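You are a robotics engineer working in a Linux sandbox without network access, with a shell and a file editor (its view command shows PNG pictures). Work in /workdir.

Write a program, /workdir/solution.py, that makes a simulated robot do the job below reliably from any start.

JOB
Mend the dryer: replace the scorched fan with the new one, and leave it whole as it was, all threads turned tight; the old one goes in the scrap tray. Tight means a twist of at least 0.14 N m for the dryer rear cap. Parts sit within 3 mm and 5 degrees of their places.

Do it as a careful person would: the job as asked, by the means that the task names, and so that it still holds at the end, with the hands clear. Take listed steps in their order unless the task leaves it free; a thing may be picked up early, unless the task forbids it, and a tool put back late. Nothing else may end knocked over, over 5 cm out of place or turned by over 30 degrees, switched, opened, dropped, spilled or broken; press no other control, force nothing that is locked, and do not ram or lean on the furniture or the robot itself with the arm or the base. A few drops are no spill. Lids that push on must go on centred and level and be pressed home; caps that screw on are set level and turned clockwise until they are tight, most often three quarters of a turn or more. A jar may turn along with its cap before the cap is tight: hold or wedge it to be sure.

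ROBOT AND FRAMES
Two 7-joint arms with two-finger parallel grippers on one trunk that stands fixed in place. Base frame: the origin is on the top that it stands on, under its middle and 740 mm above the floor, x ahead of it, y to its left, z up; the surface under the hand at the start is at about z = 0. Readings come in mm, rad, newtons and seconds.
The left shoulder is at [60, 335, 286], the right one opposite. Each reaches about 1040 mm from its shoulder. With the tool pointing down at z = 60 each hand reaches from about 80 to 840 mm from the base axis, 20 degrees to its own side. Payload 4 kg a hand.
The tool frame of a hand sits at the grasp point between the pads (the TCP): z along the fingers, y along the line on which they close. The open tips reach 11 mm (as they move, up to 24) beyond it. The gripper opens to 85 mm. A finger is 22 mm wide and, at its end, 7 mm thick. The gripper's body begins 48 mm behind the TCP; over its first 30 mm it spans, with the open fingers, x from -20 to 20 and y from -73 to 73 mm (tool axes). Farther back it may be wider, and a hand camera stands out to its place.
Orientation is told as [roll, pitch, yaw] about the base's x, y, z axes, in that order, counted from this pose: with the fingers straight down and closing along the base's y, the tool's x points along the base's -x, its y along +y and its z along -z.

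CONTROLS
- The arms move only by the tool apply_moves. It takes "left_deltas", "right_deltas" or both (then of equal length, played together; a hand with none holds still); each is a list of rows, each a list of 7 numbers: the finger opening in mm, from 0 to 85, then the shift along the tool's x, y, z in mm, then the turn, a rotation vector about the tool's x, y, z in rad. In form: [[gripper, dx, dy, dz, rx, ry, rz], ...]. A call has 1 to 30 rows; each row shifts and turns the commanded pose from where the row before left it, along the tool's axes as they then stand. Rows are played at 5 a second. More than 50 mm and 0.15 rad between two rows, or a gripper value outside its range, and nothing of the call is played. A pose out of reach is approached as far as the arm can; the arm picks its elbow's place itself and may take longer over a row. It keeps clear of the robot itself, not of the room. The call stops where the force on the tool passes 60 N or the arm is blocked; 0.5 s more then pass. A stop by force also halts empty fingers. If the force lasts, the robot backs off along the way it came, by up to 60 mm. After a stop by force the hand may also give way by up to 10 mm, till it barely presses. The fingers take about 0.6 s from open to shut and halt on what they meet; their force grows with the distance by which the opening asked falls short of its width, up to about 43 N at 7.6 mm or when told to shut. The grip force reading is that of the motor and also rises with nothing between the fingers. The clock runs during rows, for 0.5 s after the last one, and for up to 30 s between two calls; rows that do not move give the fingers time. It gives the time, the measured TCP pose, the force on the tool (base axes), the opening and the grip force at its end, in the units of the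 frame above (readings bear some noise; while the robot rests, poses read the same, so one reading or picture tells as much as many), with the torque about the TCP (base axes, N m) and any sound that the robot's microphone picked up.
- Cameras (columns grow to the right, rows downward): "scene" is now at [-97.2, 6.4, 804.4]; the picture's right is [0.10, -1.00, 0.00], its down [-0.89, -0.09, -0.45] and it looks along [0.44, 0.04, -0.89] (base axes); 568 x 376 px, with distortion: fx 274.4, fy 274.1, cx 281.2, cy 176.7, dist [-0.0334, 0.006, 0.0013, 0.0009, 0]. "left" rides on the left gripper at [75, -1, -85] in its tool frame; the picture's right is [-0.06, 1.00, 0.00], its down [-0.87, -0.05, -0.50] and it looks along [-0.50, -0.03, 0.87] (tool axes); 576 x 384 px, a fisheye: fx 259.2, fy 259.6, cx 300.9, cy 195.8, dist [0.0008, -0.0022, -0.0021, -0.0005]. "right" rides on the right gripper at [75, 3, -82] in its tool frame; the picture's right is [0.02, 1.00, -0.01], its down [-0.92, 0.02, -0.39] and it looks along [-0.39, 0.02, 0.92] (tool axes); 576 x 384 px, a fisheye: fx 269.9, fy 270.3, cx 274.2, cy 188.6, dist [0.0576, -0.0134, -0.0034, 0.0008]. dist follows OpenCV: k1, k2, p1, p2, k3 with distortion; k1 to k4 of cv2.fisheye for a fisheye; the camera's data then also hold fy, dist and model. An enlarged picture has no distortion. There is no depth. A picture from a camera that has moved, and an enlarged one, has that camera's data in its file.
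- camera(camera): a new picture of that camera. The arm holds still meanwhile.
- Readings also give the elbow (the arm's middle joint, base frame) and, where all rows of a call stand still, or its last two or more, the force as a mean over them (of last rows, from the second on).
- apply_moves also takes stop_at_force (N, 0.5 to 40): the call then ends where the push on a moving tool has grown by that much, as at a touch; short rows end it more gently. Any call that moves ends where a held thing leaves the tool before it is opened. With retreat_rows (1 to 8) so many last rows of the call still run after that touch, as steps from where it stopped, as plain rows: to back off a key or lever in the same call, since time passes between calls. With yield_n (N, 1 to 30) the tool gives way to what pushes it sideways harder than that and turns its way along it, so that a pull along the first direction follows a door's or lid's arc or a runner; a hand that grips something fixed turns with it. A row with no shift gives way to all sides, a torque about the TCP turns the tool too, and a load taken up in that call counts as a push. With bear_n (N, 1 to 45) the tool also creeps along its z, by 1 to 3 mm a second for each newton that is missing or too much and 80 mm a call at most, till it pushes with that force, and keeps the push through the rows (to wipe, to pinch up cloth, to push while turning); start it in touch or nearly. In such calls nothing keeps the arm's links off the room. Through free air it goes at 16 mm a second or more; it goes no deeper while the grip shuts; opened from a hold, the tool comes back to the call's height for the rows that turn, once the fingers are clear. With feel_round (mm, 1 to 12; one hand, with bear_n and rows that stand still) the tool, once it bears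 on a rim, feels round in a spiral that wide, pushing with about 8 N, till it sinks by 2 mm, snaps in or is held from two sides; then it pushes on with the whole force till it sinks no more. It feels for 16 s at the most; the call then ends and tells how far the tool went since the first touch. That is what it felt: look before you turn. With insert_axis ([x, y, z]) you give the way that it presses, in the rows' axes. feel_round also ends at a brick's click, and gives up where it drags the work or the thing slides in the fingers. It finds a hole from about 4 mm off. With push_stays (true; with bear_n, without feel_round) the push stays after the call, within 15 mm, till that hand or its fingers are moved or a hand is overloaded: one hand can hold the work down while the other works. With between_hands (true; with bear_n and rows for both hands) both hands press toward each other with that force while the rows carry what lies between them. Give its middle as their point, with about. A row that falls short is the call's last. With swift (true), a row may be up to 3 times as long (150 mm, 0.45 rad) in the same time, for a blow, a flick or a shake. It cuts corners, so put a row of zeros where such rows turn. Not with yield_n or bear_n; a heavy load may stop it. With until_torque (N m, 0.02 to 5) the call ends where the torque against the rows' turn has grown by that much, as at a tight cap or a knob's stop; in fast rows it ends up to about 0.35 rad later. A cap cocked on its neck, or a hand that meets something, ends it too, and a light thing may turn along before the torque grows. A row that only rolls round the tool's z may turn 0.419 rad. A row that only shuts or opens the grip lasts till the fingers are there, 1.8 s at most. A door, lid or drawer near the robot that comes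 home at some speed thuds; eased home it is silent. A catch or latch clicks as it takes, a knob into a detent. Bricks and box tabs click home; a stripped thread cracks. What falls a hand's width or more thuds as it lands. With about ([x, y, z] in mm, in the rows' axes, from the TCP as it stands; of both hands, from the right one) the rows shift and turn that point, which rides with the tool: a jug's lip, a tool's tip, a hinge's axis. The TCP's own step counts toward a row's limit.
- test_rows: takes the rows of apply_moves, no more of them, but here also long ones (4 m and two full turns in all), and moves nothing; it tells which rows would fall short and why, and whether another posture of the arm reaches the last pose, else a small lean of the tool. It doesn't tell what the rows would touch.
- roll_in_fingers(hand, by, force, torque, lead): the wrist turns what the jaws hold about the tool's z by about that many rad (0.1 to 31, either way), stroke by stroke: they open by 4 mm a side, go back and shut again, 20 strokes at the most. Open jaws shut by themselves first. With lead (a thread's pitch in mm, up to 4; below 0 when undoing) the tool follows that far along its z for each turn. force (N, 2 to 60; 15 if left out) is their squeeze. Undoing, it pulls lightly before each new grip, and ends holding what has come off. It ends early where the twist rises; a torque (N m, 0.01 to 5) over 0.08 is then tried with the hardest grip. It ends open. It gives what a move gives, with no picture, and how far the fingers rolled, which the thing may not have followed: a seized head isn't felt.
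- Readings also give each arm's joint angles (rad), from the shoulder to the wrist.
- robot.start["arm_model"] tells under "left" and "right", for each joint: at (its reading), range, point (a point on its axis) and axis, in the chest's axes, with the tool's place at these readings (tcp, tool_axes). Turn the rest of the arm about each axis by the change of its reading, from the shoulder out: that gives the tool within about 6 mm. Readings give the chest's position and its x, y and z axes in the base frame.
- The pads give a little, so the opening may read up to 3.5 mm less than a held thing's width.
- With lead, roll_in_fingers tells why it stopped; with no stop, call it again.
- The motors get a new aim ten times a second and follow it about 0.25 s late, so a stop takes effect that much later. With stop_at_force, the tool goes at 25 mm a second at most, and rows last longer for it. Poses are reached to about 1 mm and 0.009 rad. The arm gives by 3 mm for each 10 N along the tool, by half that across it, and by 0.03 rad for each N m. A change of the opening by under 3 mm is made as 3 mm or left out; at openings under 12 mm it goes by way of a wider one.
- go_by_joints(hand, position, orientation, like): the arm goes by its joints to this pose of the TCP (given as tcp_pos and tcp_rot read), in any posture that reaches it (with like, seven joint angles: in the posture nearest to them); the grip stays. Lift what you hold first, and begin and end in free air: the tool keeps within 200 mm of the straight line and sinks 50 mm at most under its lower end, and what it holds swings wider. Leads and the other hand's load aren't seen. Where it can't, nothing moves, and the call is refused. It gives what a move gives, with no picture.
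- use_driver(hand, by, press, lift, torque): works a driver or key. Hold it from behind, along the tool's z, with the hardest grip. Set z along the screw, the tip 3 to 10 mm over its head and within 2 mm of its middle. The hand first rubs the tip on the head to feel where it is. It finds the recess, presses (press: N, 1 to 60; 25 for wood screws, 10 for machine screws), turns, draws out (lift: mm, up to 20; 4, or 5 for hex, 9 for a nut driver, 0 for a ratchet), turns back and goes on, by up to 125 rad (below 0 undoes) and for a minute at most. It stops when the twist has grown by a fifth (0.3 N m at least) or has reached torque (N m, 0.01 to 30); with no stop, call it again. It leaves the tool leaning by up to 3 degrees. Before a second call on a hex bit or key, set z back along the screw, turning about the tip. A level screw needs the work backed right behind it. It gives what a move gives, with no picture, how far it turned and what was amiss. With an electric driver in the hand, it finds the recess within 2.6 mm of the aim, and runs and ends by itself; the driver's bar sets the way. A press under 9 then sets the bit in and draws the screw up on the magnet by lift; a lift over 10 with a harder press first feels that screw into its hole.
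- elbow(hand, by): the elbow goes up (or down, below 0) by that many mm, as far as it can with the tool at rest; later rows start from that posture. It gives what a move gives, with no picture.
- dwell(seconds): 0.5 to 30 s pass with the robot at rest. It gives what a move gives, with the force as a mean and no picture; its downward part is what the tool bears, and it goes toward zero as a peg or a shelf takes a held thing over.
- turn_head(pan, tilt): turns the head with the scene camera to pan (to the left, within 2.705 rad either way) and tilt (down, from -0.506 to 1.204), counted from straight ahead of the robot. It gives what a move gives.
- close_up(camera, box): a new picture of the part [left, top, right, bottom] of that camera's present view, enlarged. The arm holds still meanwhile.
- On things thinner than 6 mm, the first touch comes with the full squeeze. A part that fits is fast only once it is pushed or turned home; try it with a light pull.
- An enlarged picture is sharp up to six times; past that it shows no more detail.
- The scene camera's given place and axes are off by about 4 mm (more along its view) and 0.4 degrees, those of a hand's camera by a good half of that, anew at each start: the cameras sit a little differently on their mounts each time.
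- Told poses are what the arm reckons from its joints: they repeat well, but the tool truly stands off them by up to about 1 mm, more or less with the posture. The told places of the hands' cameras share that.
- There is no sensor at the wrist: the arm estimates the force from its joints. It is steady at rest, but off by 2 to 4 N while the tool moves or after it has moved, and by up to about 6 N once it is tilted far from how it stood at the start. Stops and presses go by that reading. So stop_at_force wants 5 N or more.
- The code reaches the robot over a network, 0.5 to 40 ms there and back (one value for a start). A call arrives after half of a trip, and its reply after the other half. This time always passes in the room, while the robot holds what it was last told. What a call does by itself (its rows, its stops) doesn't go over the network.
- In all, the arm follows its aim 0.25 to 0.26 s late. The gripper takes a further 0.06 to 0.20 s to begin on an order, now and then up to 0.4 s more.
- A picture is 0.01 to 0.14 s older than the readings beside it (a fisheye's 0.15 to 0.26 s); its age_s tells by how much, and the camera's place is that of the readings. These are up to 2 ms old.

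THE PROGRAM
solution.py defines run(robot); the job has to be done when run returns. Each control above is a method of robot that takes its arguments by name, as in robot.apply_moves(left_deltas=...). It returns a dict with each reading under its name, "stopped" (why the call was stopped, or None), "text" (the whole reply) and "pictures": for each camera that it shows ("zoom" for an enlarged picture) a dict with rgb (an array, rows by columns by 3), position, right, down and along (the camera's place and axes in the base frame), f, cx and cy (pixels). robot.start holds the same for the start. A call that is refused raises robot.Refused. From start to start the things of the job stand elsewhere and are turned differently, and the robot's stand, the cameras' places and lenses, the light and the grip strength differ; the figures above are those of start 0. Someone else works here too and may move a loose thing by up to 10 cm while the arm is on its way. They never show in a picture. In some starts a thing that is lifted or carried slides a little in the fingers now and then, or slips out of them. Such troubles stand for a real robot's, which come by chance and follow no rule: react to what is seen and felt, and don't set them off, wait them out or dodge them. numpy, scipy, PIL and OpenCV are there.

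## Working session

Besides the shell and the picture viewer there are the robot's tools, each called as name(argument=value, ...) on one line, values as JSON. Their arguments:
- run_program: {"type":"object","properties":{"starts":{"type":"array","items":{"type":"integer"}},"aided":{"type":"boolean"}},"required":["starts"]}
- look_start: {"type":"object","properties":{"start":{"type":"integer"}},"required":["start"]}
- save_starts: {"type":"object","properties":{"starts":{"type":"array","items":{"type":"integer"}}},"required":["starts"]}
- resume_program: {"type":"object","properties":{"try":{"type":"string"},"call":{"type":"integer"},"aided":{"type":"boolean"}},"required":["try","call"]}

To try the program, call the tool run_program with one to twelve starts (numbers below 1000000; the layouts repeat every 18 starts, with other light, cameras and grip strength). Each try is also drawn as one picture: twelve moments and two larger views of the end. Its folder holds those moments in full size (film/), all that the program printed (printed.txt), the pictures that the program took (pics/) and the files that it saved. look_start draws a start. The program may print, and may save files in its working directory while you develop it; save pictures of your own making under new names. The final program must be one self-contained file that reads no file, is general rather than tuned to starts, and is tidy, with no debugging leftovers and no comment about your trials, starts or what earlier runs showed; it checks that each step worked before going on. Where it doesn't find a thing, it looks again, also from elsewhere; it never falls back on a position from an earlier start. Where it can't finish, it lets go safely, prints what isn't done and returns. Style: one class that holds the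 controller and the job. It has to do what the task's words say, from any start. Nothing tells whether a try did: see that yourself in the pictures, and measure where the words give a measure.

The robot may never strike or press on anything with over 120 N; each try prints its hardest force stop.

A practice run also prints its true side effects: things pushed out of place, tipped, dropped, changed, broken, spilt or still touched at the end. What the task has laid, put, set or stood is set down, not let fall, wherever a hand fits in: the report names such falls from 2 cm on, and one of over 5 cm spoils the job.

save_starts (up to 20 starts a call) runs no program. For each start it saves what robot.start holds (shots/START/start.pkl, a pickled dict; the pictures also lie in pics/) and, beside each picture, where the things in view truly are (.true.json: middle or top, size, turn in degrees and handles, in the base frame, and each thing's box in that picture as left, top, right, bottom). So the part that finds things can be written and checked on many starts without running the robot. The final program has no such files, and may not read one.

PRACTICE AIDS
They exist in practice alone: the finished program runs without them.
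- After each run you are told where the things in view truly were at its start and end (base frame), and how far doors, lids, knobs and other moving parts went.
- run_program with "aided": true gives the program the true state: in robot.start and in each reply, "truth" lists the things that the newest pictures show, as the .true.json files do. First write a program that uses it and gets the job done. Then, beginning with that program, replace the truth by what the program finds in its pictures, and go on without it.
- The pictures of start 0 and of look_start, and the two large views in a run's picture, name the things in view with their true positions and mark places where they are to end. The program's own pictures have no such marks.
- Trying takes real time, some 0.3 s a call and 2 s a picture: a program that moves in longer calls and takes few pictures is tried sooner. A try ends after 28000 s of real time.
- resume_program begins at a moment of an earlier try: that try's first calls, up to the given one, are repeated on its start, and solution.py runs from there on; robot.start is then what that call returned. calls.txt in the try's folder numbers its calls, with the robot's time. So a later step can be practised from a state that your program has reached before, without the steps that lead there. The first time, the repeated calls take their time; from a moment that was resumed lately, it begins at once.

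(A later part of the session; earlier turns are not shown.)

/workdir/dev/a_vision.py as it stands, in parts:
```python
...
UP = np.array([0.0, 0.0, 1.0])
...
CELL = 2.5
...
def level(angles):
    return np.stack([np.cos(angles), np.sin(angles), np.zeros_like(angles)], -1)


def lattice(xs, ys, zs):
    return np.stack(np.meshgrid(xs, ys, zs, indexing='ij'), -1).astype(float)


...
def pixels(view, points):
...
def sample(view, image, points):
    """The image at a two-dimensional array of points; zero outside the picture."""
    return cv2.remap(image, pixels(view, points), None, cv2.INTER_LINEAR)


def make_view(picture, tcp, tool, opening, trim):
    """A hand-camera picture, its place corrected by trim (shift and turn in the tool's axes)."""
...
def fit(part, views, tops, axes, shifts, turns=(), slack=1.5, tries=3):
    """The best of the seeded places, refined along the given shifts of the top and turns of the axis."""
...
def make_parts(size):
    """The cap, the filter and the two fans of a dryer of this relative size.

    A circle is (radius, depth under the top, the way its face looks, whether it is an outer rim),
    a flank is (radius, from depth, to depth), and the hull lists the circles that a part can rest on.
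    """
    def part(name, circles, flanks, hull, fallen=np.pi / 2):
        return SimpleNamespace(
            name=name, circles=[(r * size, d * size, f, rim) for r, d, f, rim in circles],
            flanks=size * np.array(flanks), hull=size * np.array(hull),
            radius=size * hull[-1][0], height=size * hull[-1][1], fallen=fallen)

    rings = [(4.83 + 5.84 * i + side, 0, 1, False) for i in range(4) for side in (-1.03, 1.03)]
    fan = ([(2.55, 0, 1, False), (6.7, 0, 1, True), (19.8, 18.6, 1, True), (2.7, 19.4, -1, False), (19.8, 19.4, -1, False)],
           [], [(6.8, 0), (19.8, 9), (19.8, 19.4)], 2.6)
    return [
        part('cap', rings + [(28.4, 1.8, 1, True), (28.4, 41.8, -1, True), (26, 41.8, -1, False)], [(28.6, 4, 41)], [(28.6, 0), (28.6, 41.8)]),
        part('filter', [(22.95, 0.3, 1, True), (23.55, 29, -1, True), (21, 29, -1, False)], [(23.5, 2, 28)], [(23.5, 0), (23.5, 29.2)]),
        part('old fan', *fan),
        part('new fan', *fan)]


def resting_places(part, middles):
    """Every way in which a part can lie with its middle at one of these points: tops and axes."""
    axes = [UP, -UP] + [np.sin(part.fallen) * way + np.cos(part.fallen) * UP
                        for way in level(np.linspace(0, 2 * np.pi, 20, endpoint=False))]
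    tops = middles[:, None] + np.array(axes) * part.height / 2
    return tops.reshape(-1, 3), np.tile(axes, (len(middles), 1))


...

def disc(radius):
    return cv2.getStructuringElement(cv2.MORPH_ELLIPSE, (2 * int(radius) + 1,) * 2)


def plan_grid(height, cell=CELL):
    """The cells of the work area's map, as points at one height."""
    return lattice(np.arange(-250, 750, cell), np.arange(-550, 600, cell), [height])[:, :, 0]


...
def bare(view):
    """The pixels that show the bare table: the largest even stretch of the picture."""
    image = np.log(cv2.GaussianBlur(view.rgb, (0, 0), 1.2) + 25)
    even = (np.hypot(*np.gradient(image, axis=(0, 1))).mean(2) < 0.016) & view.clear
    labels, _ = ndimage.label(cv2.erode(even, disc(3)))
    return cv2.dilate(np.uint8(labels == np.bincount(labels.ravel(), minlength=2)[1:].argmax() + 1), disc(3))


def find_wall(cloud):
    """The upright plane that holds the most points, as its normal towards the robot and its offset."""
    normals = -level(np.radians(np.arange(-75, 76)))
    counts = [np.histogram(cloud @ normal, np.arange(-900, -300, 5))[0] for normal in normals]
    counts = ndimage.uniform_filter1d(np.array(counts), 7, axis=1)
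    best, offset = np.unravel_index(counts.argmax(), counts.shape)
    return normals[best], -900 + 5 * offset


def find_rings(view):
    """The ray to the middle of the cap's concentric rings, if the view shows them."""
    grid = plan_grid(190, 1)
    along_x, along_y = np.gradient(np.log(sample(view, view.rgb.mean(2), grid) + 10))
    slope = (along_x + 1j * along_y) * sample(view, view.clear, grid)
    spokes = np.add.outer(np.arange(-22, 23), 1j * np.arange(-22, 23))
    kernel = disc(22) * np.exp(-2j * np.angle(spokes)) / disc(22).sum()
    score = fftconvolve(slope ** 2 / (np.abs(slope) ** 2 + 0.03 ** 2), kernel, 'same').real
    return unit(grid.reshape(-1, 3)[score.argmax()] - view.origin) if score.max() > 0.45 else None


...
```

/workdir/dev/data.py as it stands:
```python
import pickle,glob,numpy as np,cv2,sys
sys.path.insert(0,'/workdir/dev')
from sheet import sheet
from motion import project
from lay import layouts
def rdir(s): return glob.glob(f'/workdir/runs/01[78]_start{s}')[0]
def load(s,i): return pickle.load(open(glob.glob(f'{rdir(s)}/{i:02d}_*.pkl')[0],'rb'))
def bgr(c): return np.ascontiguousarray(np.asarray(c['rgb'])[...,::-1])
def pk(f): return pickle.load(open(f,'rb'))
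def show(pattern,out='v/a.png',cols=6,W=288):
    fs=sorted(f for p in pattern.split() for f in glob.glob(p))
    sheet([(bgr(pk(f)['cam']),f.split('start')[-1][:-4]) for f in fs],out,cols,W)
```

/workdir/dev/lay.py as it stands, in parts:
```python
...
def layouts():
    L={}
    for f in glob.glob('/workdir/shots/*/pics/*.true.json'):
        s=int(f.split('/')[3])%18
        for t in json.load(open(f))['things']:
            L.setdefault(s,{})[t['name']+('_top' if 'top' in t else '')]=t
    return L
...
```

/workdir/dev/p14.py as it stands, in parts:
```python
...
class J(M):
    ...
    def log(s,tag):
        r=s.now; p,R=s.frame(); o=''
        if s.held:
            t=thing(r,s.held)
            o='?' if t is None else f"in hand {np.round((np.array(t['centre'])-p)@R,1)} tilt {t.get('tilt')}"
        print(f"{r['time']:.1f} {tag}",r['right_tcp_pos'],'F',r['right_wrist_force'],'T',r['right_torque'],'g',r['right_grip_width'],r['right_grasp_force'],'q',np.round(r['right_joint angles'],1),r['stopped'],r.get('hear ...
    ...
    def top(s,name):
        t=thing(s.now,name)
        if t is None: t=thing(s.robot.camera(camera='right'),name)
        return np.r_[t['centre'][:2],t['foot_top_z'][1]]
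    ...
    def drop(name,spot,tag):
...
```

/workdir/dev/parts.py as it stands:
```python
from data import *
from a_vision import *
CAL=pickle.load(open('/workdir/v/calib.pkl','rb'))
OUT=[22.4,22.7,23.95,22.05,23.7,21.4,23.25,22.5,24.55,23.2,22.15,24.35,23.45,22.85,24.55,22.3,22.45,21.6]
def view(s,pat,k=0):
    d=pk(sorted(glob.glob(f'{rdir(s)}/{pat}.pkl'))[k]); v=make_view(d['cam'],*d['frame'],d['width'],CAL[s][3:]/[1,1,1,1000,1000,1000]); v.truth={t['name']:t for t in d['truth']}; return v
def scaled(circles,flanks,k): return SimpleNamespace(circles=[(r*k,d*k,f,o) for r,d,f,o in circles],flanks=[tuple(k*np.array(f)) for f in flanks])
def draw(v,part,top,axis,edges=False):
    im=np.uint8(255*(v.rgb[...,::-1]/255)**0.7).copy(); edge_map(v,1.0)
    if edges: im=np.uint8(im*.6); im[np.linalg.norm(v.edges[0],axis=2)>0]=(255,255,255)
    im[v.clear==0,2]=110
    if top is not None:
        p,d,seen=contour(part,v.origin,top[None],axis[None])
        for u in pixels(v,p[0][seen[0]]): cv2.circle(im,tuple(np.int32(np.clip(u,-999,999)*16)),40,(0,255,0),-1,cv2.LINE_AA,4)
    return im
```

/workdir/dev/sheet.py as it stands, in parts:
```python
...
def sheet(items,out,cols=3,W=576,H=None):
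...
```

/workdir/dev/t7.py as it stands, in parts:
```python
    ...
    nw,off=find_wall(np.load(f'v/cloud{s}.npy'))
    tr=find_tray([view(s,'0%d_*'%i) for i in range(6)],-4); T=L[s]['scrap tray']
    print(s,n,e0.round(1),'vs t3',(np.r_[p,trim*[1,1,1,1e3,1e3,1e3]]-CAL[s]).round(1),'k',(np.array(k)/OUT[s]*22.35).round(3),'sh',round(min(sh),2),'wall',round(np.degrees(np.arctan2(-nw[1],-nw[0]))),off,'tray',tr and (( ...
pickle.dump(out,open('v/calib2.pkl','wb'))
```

```bash
cd /workdir && sed -i "s/T=L\[s\]\['scrap tray'\]/T=L[s]['scrap tray_top']/; s/T\['centre'\]/T['top']/" dev/t7.py && python dev/t7.py
```

```text
0 6 [ 1.6 -2.7  3.1] vs t3 [ 0.   0.   0.  -0.  -0.   0.1 -0.1 -0.1  0. ] k [1.001 1.003 1.    0.998 0.995] sh 0.91 wall 1 -355 tray (array([ 1., -3.]), array([144.,  94.])) 2.2
1 6 [ 1.5 -1.6 -2.8] vs t3 [ 0.   0.   0.  -0.  -0.   0.1 -0.1 -0.   0. ] k [1.003 1.001 0.996 0.994 0.994] sh 0.9 wall 4 -375 tray (array([-1., -1.]), array([136.,  94.])) 2.1
2 6 [-0.8 -1.3  4.6] vs t3 [ 0.  -0.   0.   0.   0.   0.   0.1  0.  -0. ] k [1.002 1.006 0.998 1.003 0.988] sh 0.88 wall -16 -310 tray (array([ 0., -2.]), array([140.,  92.])) 2.1
3 5 [ 2.  -4.1  1.6] vs t3 [ 0.  -0.  -0.   0.   0.  -0.   0.2  0.  -0. ] k [1.004 1.007 1.001 0.995 0.987] sh 0.91 wall -4 -310 tray (array([ 0., -1.]), array([134.,  94.])) 2.1
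4 6 [-2.3 -0.6  2.2] vs t3 [ 0. -0. -0.  0.  0. -0.  0.  0.  0.] k [1.001 1.001 0.999 1.005 0.995] sh 0.92 wall -1 -335 tray (array([ 0., -2.]), array([140.,  98.])) 2.2
5 6 [ 0.8 -0.5 -3.5] vs t3 [ 0.  -0.   0.  -0.   0.   0.   0.2 -0.  -0. ] k [1.001 0.997 0.989 0.993 0.99 ] sh 0.92 wall -12 -310 tray (array([ 1., -2.]), array([ 94., 136.])) 2.2
6 6 [ 1.4 -0.9  3. ] vs t3 [ 0.  -0.  -0.  -0.  -0.   0.  -0.1 -0.   0. ] k [1.002 1.007 1.004 1.003 0.991] sh 0.9 wall -35 -575 tray (array([-1., -1.]), array([130.,  94.])) 2.1
7 6 [ 4.2 -0.4 -2. ] vs t3 [ 0.   0.   0.  -0.1  0.   0.1  0.2 -0.  -0. ] k [1.    0.993 0.987 0.987 0.993] sh 0.89 wall -5 -310 tray (array([-4.,  3.]), array([100., 130.])) 2.1
8 6 [-2.1 -1.7  1.5] vs t3 [ 0.   0.   0.   0.  -0.  -0.  -0.3  0.   0. ] k [1.002 1.002 0.995 0.998 0.992] sh 0.89 wall -10 -310 tray (array([-0., -1.]), array([132.,  92.])) 2.2
9 6 [-1.7 -4.9  3.4] vs t3 [ 0.  -0.   0.   0.   0.   0.   0.1 -0.  -0. ] k [0.999 0.999 0.998 0.995 0.987] sh 0.9 wall -23 -420 tray (array([-2., -4.]), array([148., 100.])) 2.2
10 6 [-2.9  2.7  3. ] vs t3 [ 0.   0.   0.   0.  -0.   0.  -0.1  0.   0. ] k [1.001 1.004 0.999 1.003 0.992] sh 0.89 wall 10 -310 tray (array([-2.,  1.]), array([ 94., 132.])) 2.2
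11 5 [ 2.   0.3 -0.2] vs t3 [ 0.   0.   0.  -0.   0.   0.1 -0.1 -0.  -0. ] k [1.001 1.003 0.998 0.999 0.995] sh 0.9 wall 10 -310 tray (array([ 0., -0.]), array([ 94., 136.])) 2.3
12 6 [ 0.3 -3.   2.5] vs t3 [ 0.  0.  0. -0.  0.  0. -0. -0. -0.] k [1.001 1.009 1.004 1.003 0.993] sh 0.9 wall 11 -380 tray (array([-0., -1.]), array([ 98., 140.])) 2.3
13 6 [-2.5 -0.3  1.1] vs t3 [ 0.  -0.   0.  -0.   0.   0.1 -0.1 -0.1 -0. ] k [1.    1.005 1.002 0.998 0.994] sh 0.92 wall 9 -455 tray (array([ 0., -1.]), array([136.,  94.])) 2.2
14 6 [ 4.5 -2.8 -0.3] vs t3 [ 0.  -0.  -0.   0.   0.  -0.1  0.2  0.1 -0. ] k [1.002 1.006 1.006 1.003 0.991] sh 0.91 wall -39 -565 tray None 2.2
15 6 [-0.1 -5.  -0.9] vs t3 [ 0. -0. -0. -0.  0. -0.  0. -0. -0.] k [1.001 1.    0.997 0.999 0.989] sh 0.88 wall -35 -540 tray None 2.2
16 6 [-0.8 -1.   4. ] vs t3 [ 0. -0. -0.  0.  0. -0. -0.  0. -0.] k [1.002 1.004 1.    1.003 0.993] sh 0.92 wall -41 -560 tray (array([ 0., -1.]), array([128.,  92.])) 2.3
17 6 [-1.5 -0.9  2.5] vs t3 [ 0.   0.   0.  -0.   0.1  0.1  0.3 -0.  -0. ] k [1.    1.004 0.999 0.999 0.995] sh 0.91 wall -3 -310 tray (array([ 0., -2.]), array([134.,  92.])) 2.2
```

```bash
cd /workdir && python - <<'E'
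s=open('/workdir/dev/a_vision.py').read()
s=s.replace('''def find_wall(cloud):
    """The upright plane that holds the most points, as its normal towards the robot and its offset."""
    normals = -level(np.radians(np.arange(-75, 76)))
''','''def thin_out(cloud, pitch):
    return cloud[np.unique(cloud // pitch, axis=0, return_index=True)[1]]


def find_wall(cloud):
    """The largest upright plane in the cloud, as its normal towards the robot and its offset."""
    cloud, normals = thin_out(cloud, 35), -level(np.radians(np.arange(-75, 76)))
''')
open('/workdir/dev/a_vision.py','w').write(s)
E
cat > dev/t8.py <<'E'
from parts import *
ims=[]
for s in range(18):
    c=np.load(f'v/cloud{s}.npy'); n,off=find_wall(c)
    im=np.full((270,340,3),255,np.uint8); P=lambda p:(int(170-(p[1]-0)/5),int(230-p[0]/5))
    for p in c[np.argsort(c[:,2])]:
        cv2.circle(im,P(p),0,tuple(int(x) for x in cv2.applyColorMap(np.uint8([[np.clip(p[2]*.8+20,0,255)]]),cv2.COLORMAP_JET)[0,0]),1)
    t=np.array([-n[1],n[0],0]); cv2.line(im,P(n*off+t*900),P(n*off-t*900),(255,0,255),1)
    for b in ([60,330],[60,-330],[0,0]): cv2.circle(im,P(b),10,(0,0,0),1)
    ims.append((im,f'{s} {np.degrees(np.arctan2(-n[1],-n[0])):.0f} {off}'))
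sheet(ims,'v/a.png',5,340)
E
python dev/t8.py
```

```text
(no output)
```

View /workdir/v/a.png

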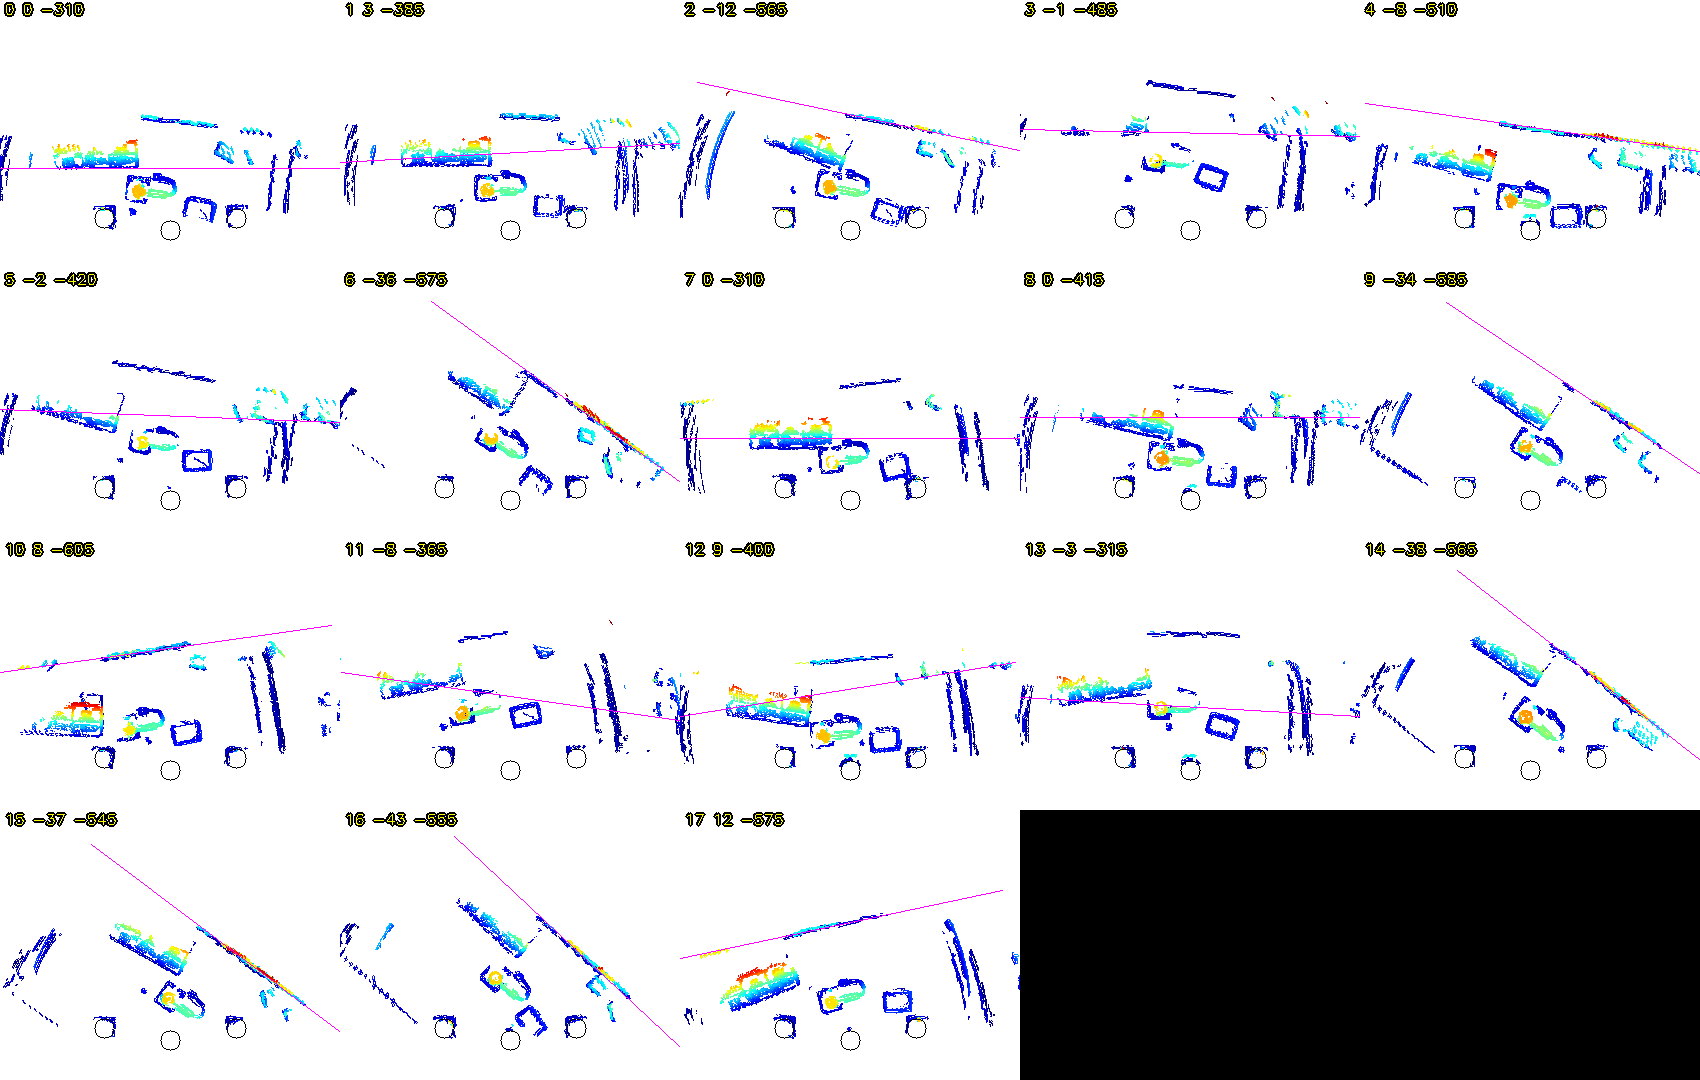

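```bash
cd /workdir && python - <<'E'
s=open('/workdir/dev/a_vision.py').read()
a=s.index('def find_wall'); b=s.index('def find_rings')
s=s[:a]+'''def find_wall(cloud):
    """The upright plane with many points on it and none behind: its normal towards the robot and its offset."""
    cloud = thin_out(cloud[np.abs(cloud[:, 1]) < 500], 25)
    normals, offsets = -level(np.radians(np.arange(-75, 76))), np.arange(-1200, -300, 5)
    counts = np.array([np.histogram(cloud @ normal, offsets)[0] for normal in normals])
    behind = counts.cumsum(1)
    score = behind[:, 7:] - 3 * behind[:, :-7]
    best, first = np.unravel_index(score.argmax(), score.shape)
    return normals[best], offsets[first + 5]


'''+s[b:]
open('/workdir/dev/a_vision.py','w').write(s)
E
cat > dev/t9.py <<'E'
from parts import *
print([(s,round(np.degrees(np.arctan2(-n[1],-n[0]))),int(o)) for s in range(18) for n,o in [find_wall(np.load(f'v/cloud{s}.npy'))]])
NAMES=['dryer rear cap','dryer filter','scorched fan','new fan','scrap tray']
S={n:[] for n in NAMES}
for s in range(18):
    for f in sorted(glob.glob(f'{rdir(s)}/*survey.pkl')+glob.glob(f'{rdir(s)}/*overtray.pkl')+glob.glob(f'runs/020_start{s}/*wide*.pkl')):
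        d=pk(f); v=make_view(d['cam'],*d['frame'],d['width'],CAL[s][3:]/[1,1,1,1000,1000,1000]); tc=np.median(v.rgb[bare(v)>0],0)
        for t in d['truth']:
            if t['name'] in S and 'centre' in t and t['centre'][2]<40:
                g=lattice(np.linspace(-12,12,7),np.linspace(-12,12,7),[0])[:,:,0]+t['centre']
                if sample(v,v.clear,g).min()>0: S[t['name']].append(np.median(sample(v,cv2.blur(v.rgb,(3,3)),g).reshape(-1,3),0)/tc)
for n,a in S.items():
    a=np.array(a)
    if len(a): print(n,len(a)); print(np.percentile(np.c_[a.max(1),a[:,0]/a[:,1],a[:,0]/a[:,2]],[0,5,50,95,100],axis=0).T.round(2))
E
python dev/t9.py; ls runs/020_start5
```

```text
[(0, -8, -540), (1, -4, -570), (2, -10, -560), (3, -8, -695), (4, -7, -500), (5, -10, -625), (6, -34, -575), (7, 25, -510), (8, -6, -555), (9, -33, -580), (10, 9, -600), (11, -75, -585), (12, 4, -550), (13, -3, -670), (14, -38, -560), (15, -38, -540), (16, -41, -550), (17, 12, -570)]
dryer rear cap 12
[[0.06 0.07 0.13 0.26 0.31]
 [0.99 1.   1.05 1.1  1.12]
 [0.99 1.   1.07 1.25 1.27]]
dryer filter 14
[[0.59 0.64 0.89 1.08 1.09]
 [0.31 0.33 0.4  0.62 0.67]
 [0.19 0.19 0.24 0.32 0.38]]
scorched fan 5
[[0.21 0.22 0.26 0.42 0.45]
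 [1.53 1.56 1.69 1.9  1.94]
 [2.09 2.13 2.4  2.53 2.56]]
new fan 125
[[0.22 0.56 0.78 1.05 1.14]
 [0.66 1.02 1.03 1.09 3.42]
 [0.37 1.05 1.09 1.15 1.93]]
scrap tray 75
[[0.84 0.96 1.1  1.3  1.4 ]
 [2.45 2.59 3.29 5.13 7.54]
 [2.21 2.26 3.05 6.53 8.71]]
00_survey.pkl
01_survey.pkl
02_survey.pkl
03_survey.pkl
04_survey.pkl
05_survey.pkl
06_cap.pkl
07_cap.pkl
08_cap.pkl
09_cap.pkl
10_cap.pkl
11_touch.pkl
12_capheld0.pkl
13_capheld1.pkl
14_capwide.pkl
15_capfar.pkl
16_filter.pkl
17_filwide.pkl
18_filfar.pkl
19_filnear.pkl
20_filnear.pkl
21_filnear.pkl
22_old.pkl
23_oldwide.pkl
24_oldfar.pkl
25_oldnear.pkl
26_oldnear.pkl
27_oldnear.pkl
calls.txt
film
film.png
pics
printed.txt
solution.py
```

```bash
cd /workdir && python - <<'E'
s=open('/workdir/dev/a_vision.py').read()
a=s.index('def resting_places'); b=s.index('def disc')
s=s[:a]+'''def drop(part, axis):
    """How far a part's lowest point lies under its top."""
    rise = axis[..., 2:]
    return (part.hull[:, 0] * np.sqrt(np.maximum(0, 1 - rise ** 2)) + part.hull[:, 1] * rise).max(-1)


def fit_lying(part, views, near, floor):
    """The place of a part that lies, any way up, on a floor where the last view sees the point near."""
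    axes = np.vstack([UP, -UP, np.sin(part.fallen) * level(np.arange(20) * np.pi / 10) + np.cos(part.fallen) * UP])
    ray = near - views[-1].origin
    tops = near + axes * part.height / 2
    tops += np.outer(floor + drop(part, axes) - tops[:, 2], ray / ray[2])
    offsets = lattice(np.arange(-15, 16, 2.5), np.arange(-15, 16, 2.5), [0]).reshape(-1, 1, 3)
    free = fit(part, views, (tops + offsets).reshape(-1, 3), np.tile(axes, (len(offsets), 1)), np.eye(3), 0.08 * np.eye(3), tries=5)
    upright = fit(part, views, tops[0] + offsets[:, 0], UP, np.eye(3))
    return upright if upright.merit > free.merit or free.axis[2] > 0.993 else free


'''+s[b:]
s=s.replace("def part(name, circles, flanks, hull, fallen=np.pi / 2):","def part(name, colour, circles, flanks, hull, fallen=np.pi / 2):").replace("name=name, circles","name=name, colour=np.array(colour), circles")
s=s.replace("part('cap', ","part('cap', [(0, 0.5), (0.8, 1.3), (0.8, 1.5)], ").replace("part('filter', ","part('filter', [(0.2, 1.5), (0, 0.85), (0, 0.55)], ").replace("part('old fan', ","part('old fan', [(0.06, 0.65), (1.3, 2.3), (1.6, 3.2)], ").replace("part('new fan', ","part('new fan', [(0.4, 1.6), (0.9, 1.25), (0.95, 1.35)], ")
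s+='''

def likely_spots(part, view, table):
    """Where the view shows a patch of the part's colour and size beside bare table, likeliest first."""
    grid, free = plan_grid(table + part.height / 2), bare(view)
    r, g, b = np.moveaxis((cv2.blur(view.rgb, (3, 3)) + 1) / np.median(view.rgb[free > 0] + 1, axis=0), 2, 0)
    colour = np.dstack([np.maximum(r, b), r / g, r / b])
    alike = ((colour > part.colour[:, 0]) & (colour < part.colour[:, 1])).all(2) & (free == 0) & view.clear
    alike = np.float32(sample(view, alike, grid))
    inner, outer = disc(1.1 * part.radius / CELL), disc(2 * part.radius / CELL)
    inside, around = cv2.filter2D(alike, -1, inner), cv2.filter2D(alike, -1, outer)
    score = inside / inner.sum() - (around - inside) / (outer.sum() - inner.sum())
    score *= cv2.dilate(sample(view, free, grid), disc(75 / CELL))
    spots = []
    while len(spots) < 4 and score.max() > 0.25:
        spots.append(grid.reshape(-1, 3)[score.argmax()])
        score[np.linalg.norm(grid - spots[-1], axis=2) < 2 * part.radius] = 0
    return spots
'''
open('/workdir/dev/a_vision.py','w').write(s)
E
cat > dev/t10.py <<'E'
from parts import *
import time
NAMES=['dryer rear cap','dryer filter','scorched fan','new fan']
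def V(s,f):
    d=pk(f); v=make_view(d['cam'],*d['frame'],d['width'],CAL[s][3:]/[1,1,1,1000,1000,1000]); v.truth={t['name']:t for t in d['truth']}; return v
if __name__=='__main__':
  for s in range(18):
    P=make_parts(OUT[s]/22.35); o=[]
    for f in sorted(glob.glob(f'{rdir(s)}/0[0235]*survey.pkl')+glob.glob(f'runs/020_start{s}/*wide*.pkl')):
        v=V(s,f)
        for n,p in zip(NAMES,P):
            t=v.truth.get(n)
            if t and t['centre'][2]<40:
                S=likely_spots(p,v,-4); d=[np.linalg.norm((q-t['centre'])[:2]) for q in S]
                o.append(f"{p.name[0]}{np.argmin(d)}/{len(d)}:{min(d):.0f}" if S and min(d)<30 else p.name[0]+'MISS')
    print(s,' '.join(o))
E
python dev/t10.py
cat > dev/t11.py <<'E'
from t10 import *
L=layouts(); ims=[]
for s in range(18):
    P=make_parts(OUT[s]/22.35); table=L[s]['new fan']['foot_top_z'][0]; o=[]; t0=time.time()
    for pi,pats in ((3,['27_new','28_new']),(2,['*intray']),(0,['*cappark']),(1,['*filpark'])):
        vs=[view(s,p) for p in pats]; t=vs[0].truth.get(NAMES[pi])
        if t is None: continue
        p=P[pi]; b=fit_lying(p,vs,np.array(t['centre'])+[4,-3,0.],table+4*(pi==2))
        o.append(f"{p.name[0]} {(b.top-b.axis*p.height/2-t['centre']).round(1)} t{np.degrees(np.arccos(b.axis[2])):.0f} s{b.share:.2f}")
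    neg=[fit_lying(P[3],[v],v.origin+v.axes[:,2]*(table+10-v.origin[2])/v.axes[2,2],table).share for v in (view(s,'*cappark'),view(s,'*filpark'),view(s,'*intray'))]
    print(s,' | '.join(o),np.round(neg,2),round(time.time()-t0))
E
python dev/t11.py
```

```text
0 nMISS nMISS n0/4:12 n2/4:8 cMISS nMISS c0/4:6 f0/1:1 nMISS c0/4:5 f0/1:2 o0/1:2 nMISS
1 nMISS nMISS n1/4:9 nMISS
2 n2/4:4 n0/4:8 n0/4:4 n0/4:5
3 n0/4:8 n0/4:6 n0/4:4 n0/4:6 cMISS nMISS cMISS f0/1:3 n0/4:5 cMISS fMISS o0/1:2 nMISS
4 n2/4:4 n2/4:10 n0/4:7 n0/4:7
5 n0/4:6 n0/4:8 n0/4:4 n0/4:4 c0/4:4 n0/4:4 c0/4:2 f0/1:2 nMISS c0/4:4 f0/1:6 o0/1:6 nMISS
6 nMISS nMISS n0/4:11 n0/4:7
7 nMISS nMISS n0/4:9 n0/4:9
8 nMISS nMISS n0/4:2 n0/4:5 c0/4:6 nMISS c0/4:0 f0/1:1 nMISS
9 nMISS nMISS n2/4:2 n0/4:4
10 n1/4:4 n0/4:9 n0/4:4 n0/4:1 cMISS n0/4:2 cMISS fMISS nMISS cMISS fMISS o0/1:6 n3/4:2
11 n2/4:10 n1/4:9 n0/4:0 n0/4:4
12 n0/4:4 n0/4:6 n3/4:13 nMISS
13 n1/4:5 n3/4:9 n3/4:10 n0/4:5 c0/4:3 nMISS c0/4:2 f0/1:1 nMISS c0/4:6 f0/1:1 o0/1:2 n2/4:10
14 n3/4:7 n2/4:3 n0/4:5 n0/4:3
15 n0/4:8 n0/4:5 n0/4:5 n0/4:2
16 n2/4:11 nMISS nMISS nMISS
17 nMISS n1/4:10 n1/4:4 n0/4:4
0 n [ 0.1 -0.1 -0.3] t0 s0.45 | o [ 0.1  0.4 -0.7] t0 s0.83 | c [0.6 0.3 0.1] t0 s0.97 | f [1.3 0.9 0.8] t0 s0.98 [0.68 0.42 0.28] 4
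1 n [0.6 0.2 0.2] t0 s0.81 | o [ 0.2 -0.1 -0.6] t0 s0.84 | c [ 0.5 -0.1  0.1] t0 s0.92 | f [1.3 0.3 0.1] t0 s0.99 [0.58 0.42 0.  ] 4
2 n [0.4 0.9 0.5] t0 s0.88 | o [ 0.4  0.4 -0.8] t0 s0.81 | c [-0.7  0.  -0.9] t0 s0.90 | f [-0.2  0.9  0.2] t0 s0.93 [0.62 0.21 0.27] 4
3 n [ 0.2  0.3 -0.2] t0 s0.80 | o [-0.3  0.  -1.2] t0 s0.82 | c [ 0.1 -0.6 -0.8] t0 s0.91 | f [ 0.9 -0.3 -0.2] t0 s0.97 [0.59 0.42 0.32] 4
4 n [-0.4  0.5 -0.5] t0 s0.86 | o [-0.1 -0.2 -0.7] t0 s0.86 | c [-1.2  0.1 -1.1] t0 s0.92 | f [-0.1  1.2  0.5] t0 s0.95 [0.51 0.88 0.86] 4
5 n [ 0.1  0.3 -0.3] t0 s0.45 | o [ 0.4 -0.1 -0.6] t0 s0.85 | c [ 0.3 -0.5 -0.3] t0 s0.95 | f [0.1 0.1 0.3] t0 s0.98 [0.71 0.41 0.85] 4
6 n [ 0.1 -0.1 -0.3] t0 s0.86 | o [-0.3  0.3  0.2] t0 s0.81 | c [-0.5  0.7 -1.2] t0 s0.92 | f [-0.4  0.2  0.2] t0 s0.98 [0.63 0.28 0.58] 4
7 n [1.  0.2 0.1] t0 s0.82 | o [ 0.3  0.1 -0.7] t0 s0.76 | c [ 0.   0.9 -2.3] t0 s0.89 | f [ 0.1 -0.1 -0.2] t0 s0.99 [0.57 0.44 0.8 ] 4
8 n [-0.6  0.1  0.5] t0 s0.91 | o [ 0.3 -0.1 -0.5] t0 s0.80 | c [-0.9  0.6 -1.5] t0 s0.90 | f [ 0.2  1.4 -0.3] t0 s0.97 [0.55 0.39 0.8 ] 4
9 n [ 0.1 -0.2 -0.3] t0 s0.85 | o [ 0.1 -0.3 -1.8] t0 s0.81 | c [-1.1 -0.2 -2.1] t0 s0.93 | f [-0.1  0.2 -0.7] t0 s0.98 [0.66 0.41 0.63] 4
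10 n [-1.5  0.7  0.4] t0 s0.85 | o [-1.1  0.1 -0.3] t0 s0.85 | c [-1.1  0.1  0.2] t0 s0.91 | f [0.1 0.7 0.4] t0 s0.97 [0.61 0.41 0.82] 4
11 n [-0.1  0.4 -0.5] t0 s0.87 | o [-0.5  0.2 -1.1] t0 s0.84 | c [-0.6 -0.2 -0.1] t0 s0.93 | f [ 1.   0.7 -0.7] t0 s0.99 [0.57 0.41 0.31] 4
12 n [-0.4 -0.3 -0.6] t0 s0.88 | o [0.3 0.4 0.4] t0 s0.80 | c [ 0.1 -0.4 -0.6] t0 s0.94 | f [0.6 0.4 0. ] t0 s0.98 [0.6  0.46 0.79] 4
13 n [ 0.9  0.1 -0.5] t0 s0.82 | o [ 0.4 -0.1 -1.1] t0 s0.86 | c [ 0.1 -0.5 -0.7] t0 s0.90 | f [0.6 0.3 0.3] t0 s0.99 [0.58 0.44 0.86] 4
14 n [ 1.8 -1.  -1.2] t0 s0.82 | o [ 0.7  0.  -0.9] t0 s0.80 | c [-0.3 -1.2 -0.1] t0 s0.92 | f [ 1.  -0.7  0.6] t0 s0.99 [0.58 0.4  0.35] 4
15 n [ 0.6 -0.4 -1.7] t0 s0.83 | c [-1.5 -0.5 -4.5] t0 s0.93 | f [-0.7 -0.9 -1.2] t0 s0.95 [0.   0.41 0.81] 3
16 n [-0.2  1.3 -0.5] t0 s0.40 | o [-1.   0.2 -1.7] t0 s0.81 | c [-0.7  0.8 -2.5] t0 s0.93 | f [ 0.3  0.8 -0.5] t0 s0.97 [0.   0.43 0.81] 4
17 n [ 0.   0.3 -1.1] t0 s0.83 | o [ 0.4  0.2 -0.1] t0 s0.74 | c [-0.9  0.3 -1.3] t0 s0.93 | f [-0.1  0.7 -0.1] t0 s0.99 [0.65 0.43 1.04] 4
```

```bash
cd /workdir && cat > dev/t12.py <<'E'
from t10 import *
ims=[]
for s,i in ((16,3),(16,5),(12,3),(12,5),(13,2),(13,3),(1,5),(0,5),(17,0)):
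    v=view(s,'0%d_*'%i); p=make_parts(OUT[s]/22.35)[3]; im=np.uint8(v.rgb[...,::-1]).copy(); im[bare(v)>0,1]//=2
    for j,q in enumerate(likely_spots(p,v,-4)):
        u=tuple(np.int32(pixels(v,q))); cv2.circle(im,u,14,(0,255,0),1); cv2.putText(im,str(j),(u[0]+14,u[1]),0,.5,(0,255,0),1)
    cv2.circle(im,tuple(np.int32(pixels(v,np.array(v.truth['new fan']['centre'])))),20,(0,255,255),1)
    ims.append((im,f'{s} {i}'))
sheet(ims,'v/a.png',3,520)
E
python dev/t12.py
```

```text
(no output)
```

View /workdir/v/a.png

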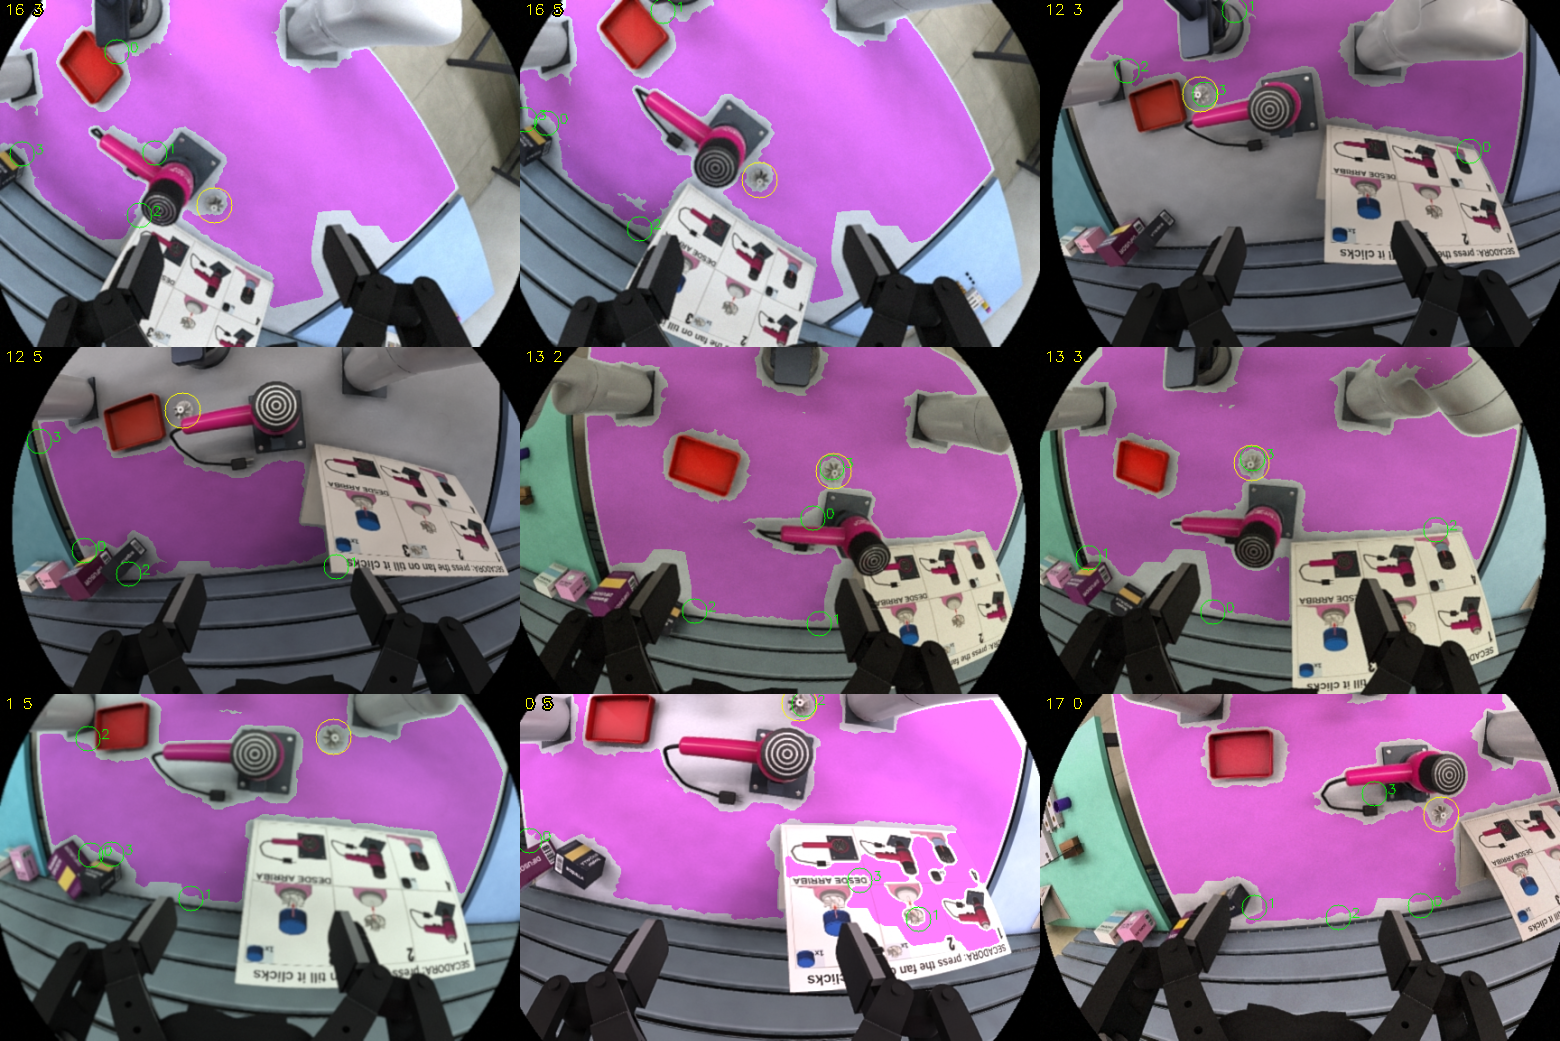

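```bash
cd /workdir && python - <<'E'
s=open('/workdir/dev/a_vision.py').read()
a=s.index('def likely_spots')
s=s[:a]+'''def likely_spots(part, view, table, allowed):
    """Where on the allowed cells the view shows a patch of the part's colour and size, likeliest first."""
    grid = plan_grid(table + part.height / 2)
    r, g, b = np.moveaxis((cv2.blur(view.rgb, (3, 3)) + 1) / np.median(view.rgb[bare(view) > 0] + 1, axis=0), 2, 0)
    colour = np.dstack([np.maximum(r, b), r / g, r / b])
    alike = cv2.erode(((colour > part.colour[:, 0]) & (colour < part.colour[:, 1])).all(2) & view.clear, disc(1))
    if part.colour[0, 0] > 0.25:
        down, right = np.gradient(np.log(cv2.GaussianBlur(view.rgb.mean(2), (0, 0), 0.8) + 25))
        slope = right + 1j * down
        edges = cv2.erode(alike, disc(2)) * slope ** 2 / (np.abs(slope) ** 2 + 0.03 ** 2)
        alike = 3 * (ndimage.uniform_filter(np.abs(edges), 11) - np.abs(ndimage.uniform_filter(edges, 11)))
    alike = sample(view, np.float32(alike), grid)
    inner, outer = disc(part.radius / CELL), disc(2 * part.radius / CELL)
    inside, around = cv2.filter2D(alike, -1, inner), cv2.filter2D(alike, -1, outer)
    score = allowed * (inside / inner.sum() - (around - inside) / (outer.sum() - inner.sum()))
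    spots = []
    while len(spots) < 4 and score.max() > 0.15:
        spots.append(grid.reshape(-1, 3)[score.argmax()])
        score[np.linalg.norm(grid - spots[-1], axis=2) < 2 * part.radius] = 0
    return spots
'''
s=s.replace("[(0.4, 1.6), (0.9, 1.25), (0.95, 1.35)]","[(0.3, 1.9), (0.88, 1.25), (0.88, 1.4)]")
open('/workdir/dev/a_vision.py','w').write(s)
s=open('/workdir/dev/t10.py').read()
s=s.replace("; o=[]\n","; o=[]; free=np.max([sample(v,bare(v),plan_grid(-4)) for v in (view(s,'0%d_*'%i) for i in range(6))],0); allowed=cv2.dilate(free,disc(50/CELL))\n").replace("likely_spots(p,v,-4)","likely_spots(p,v,-4,allowed)").replace("if t and t['centre'][2]<40:","if t and t['centre'][2]<40 and sample(v,v.clear,np.array([[t['centre']]]))[0,0]:")
open('/workdir/dev/t10.py','w').write(s)
E
python dev/t10.py
```

```text
0 n0/4:5 n0/4:5 n0/4:3 n0/4:5 n0/4:5 c0/4:6 f0/1:1 nMISS c0/4:3 f0/1:2 o0/1:2 n0/4:3
1 nMISS n0/4:1 n0/4:4 n0/4:6
2 n1/4:4 n0/4:8 n0/4:6 n0/4:6
3 n0/4:10 n0/4:6 n0/4:4 n0/4:6 nMISS f0/1:3 n1/4:11 o0/1:2 n0/4:9
4 n0/4:2 n0/4:3 n0/4:4 n0/4:3
5 n0/4:4 n0/4:6 n0/4:4 n0/4:6 c0/4:4 n0/4:7 c0/4:2 f0/1:3 nMISS c0/4:3 f0/1:6 o0/1:6
6 nMISS nMISS n0/4:8 n0/4:6
7 nMISS n0/4:5 n0/4:1 n0/4:2
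8 nMISS n1/4:5 n0/4:6 n0/4:4 c0/4:6 c0/4:0 f0/1:1 n1/4:9
9 n1/4:8 n1/4:12 n0/4:3 n0/4:6
10 n0/4:8 n0/4:8 n0/4:1 n0/4:2 n0/4:4 nMISS o0/1:3 n0/4:4
11 n0/4:11 n0/4:11 n0/4:3 n0/4:5
12 n0/4:2 n0/4:2 n0/4:2 n0/4:2
13 n0/4:6 n0/4:4 n0/4:1 n0/4:3 c0/4:3 nMISS c0/4:2 f0/1:1 nMISS c0/4:6 f0/1:1 o0/1:1 n0/4:3
14 n0/4:7 n0/4:5 n0/4:2 n0/4:2
15 n0/4:5 n0/4:8 n0/4:5 n0/4:5
16 n2/4:10 n2/4:8 n0/4:3 n0/4:5
17 n0/4:2 n0/4:2 n0/4:4 n0/4:2
```

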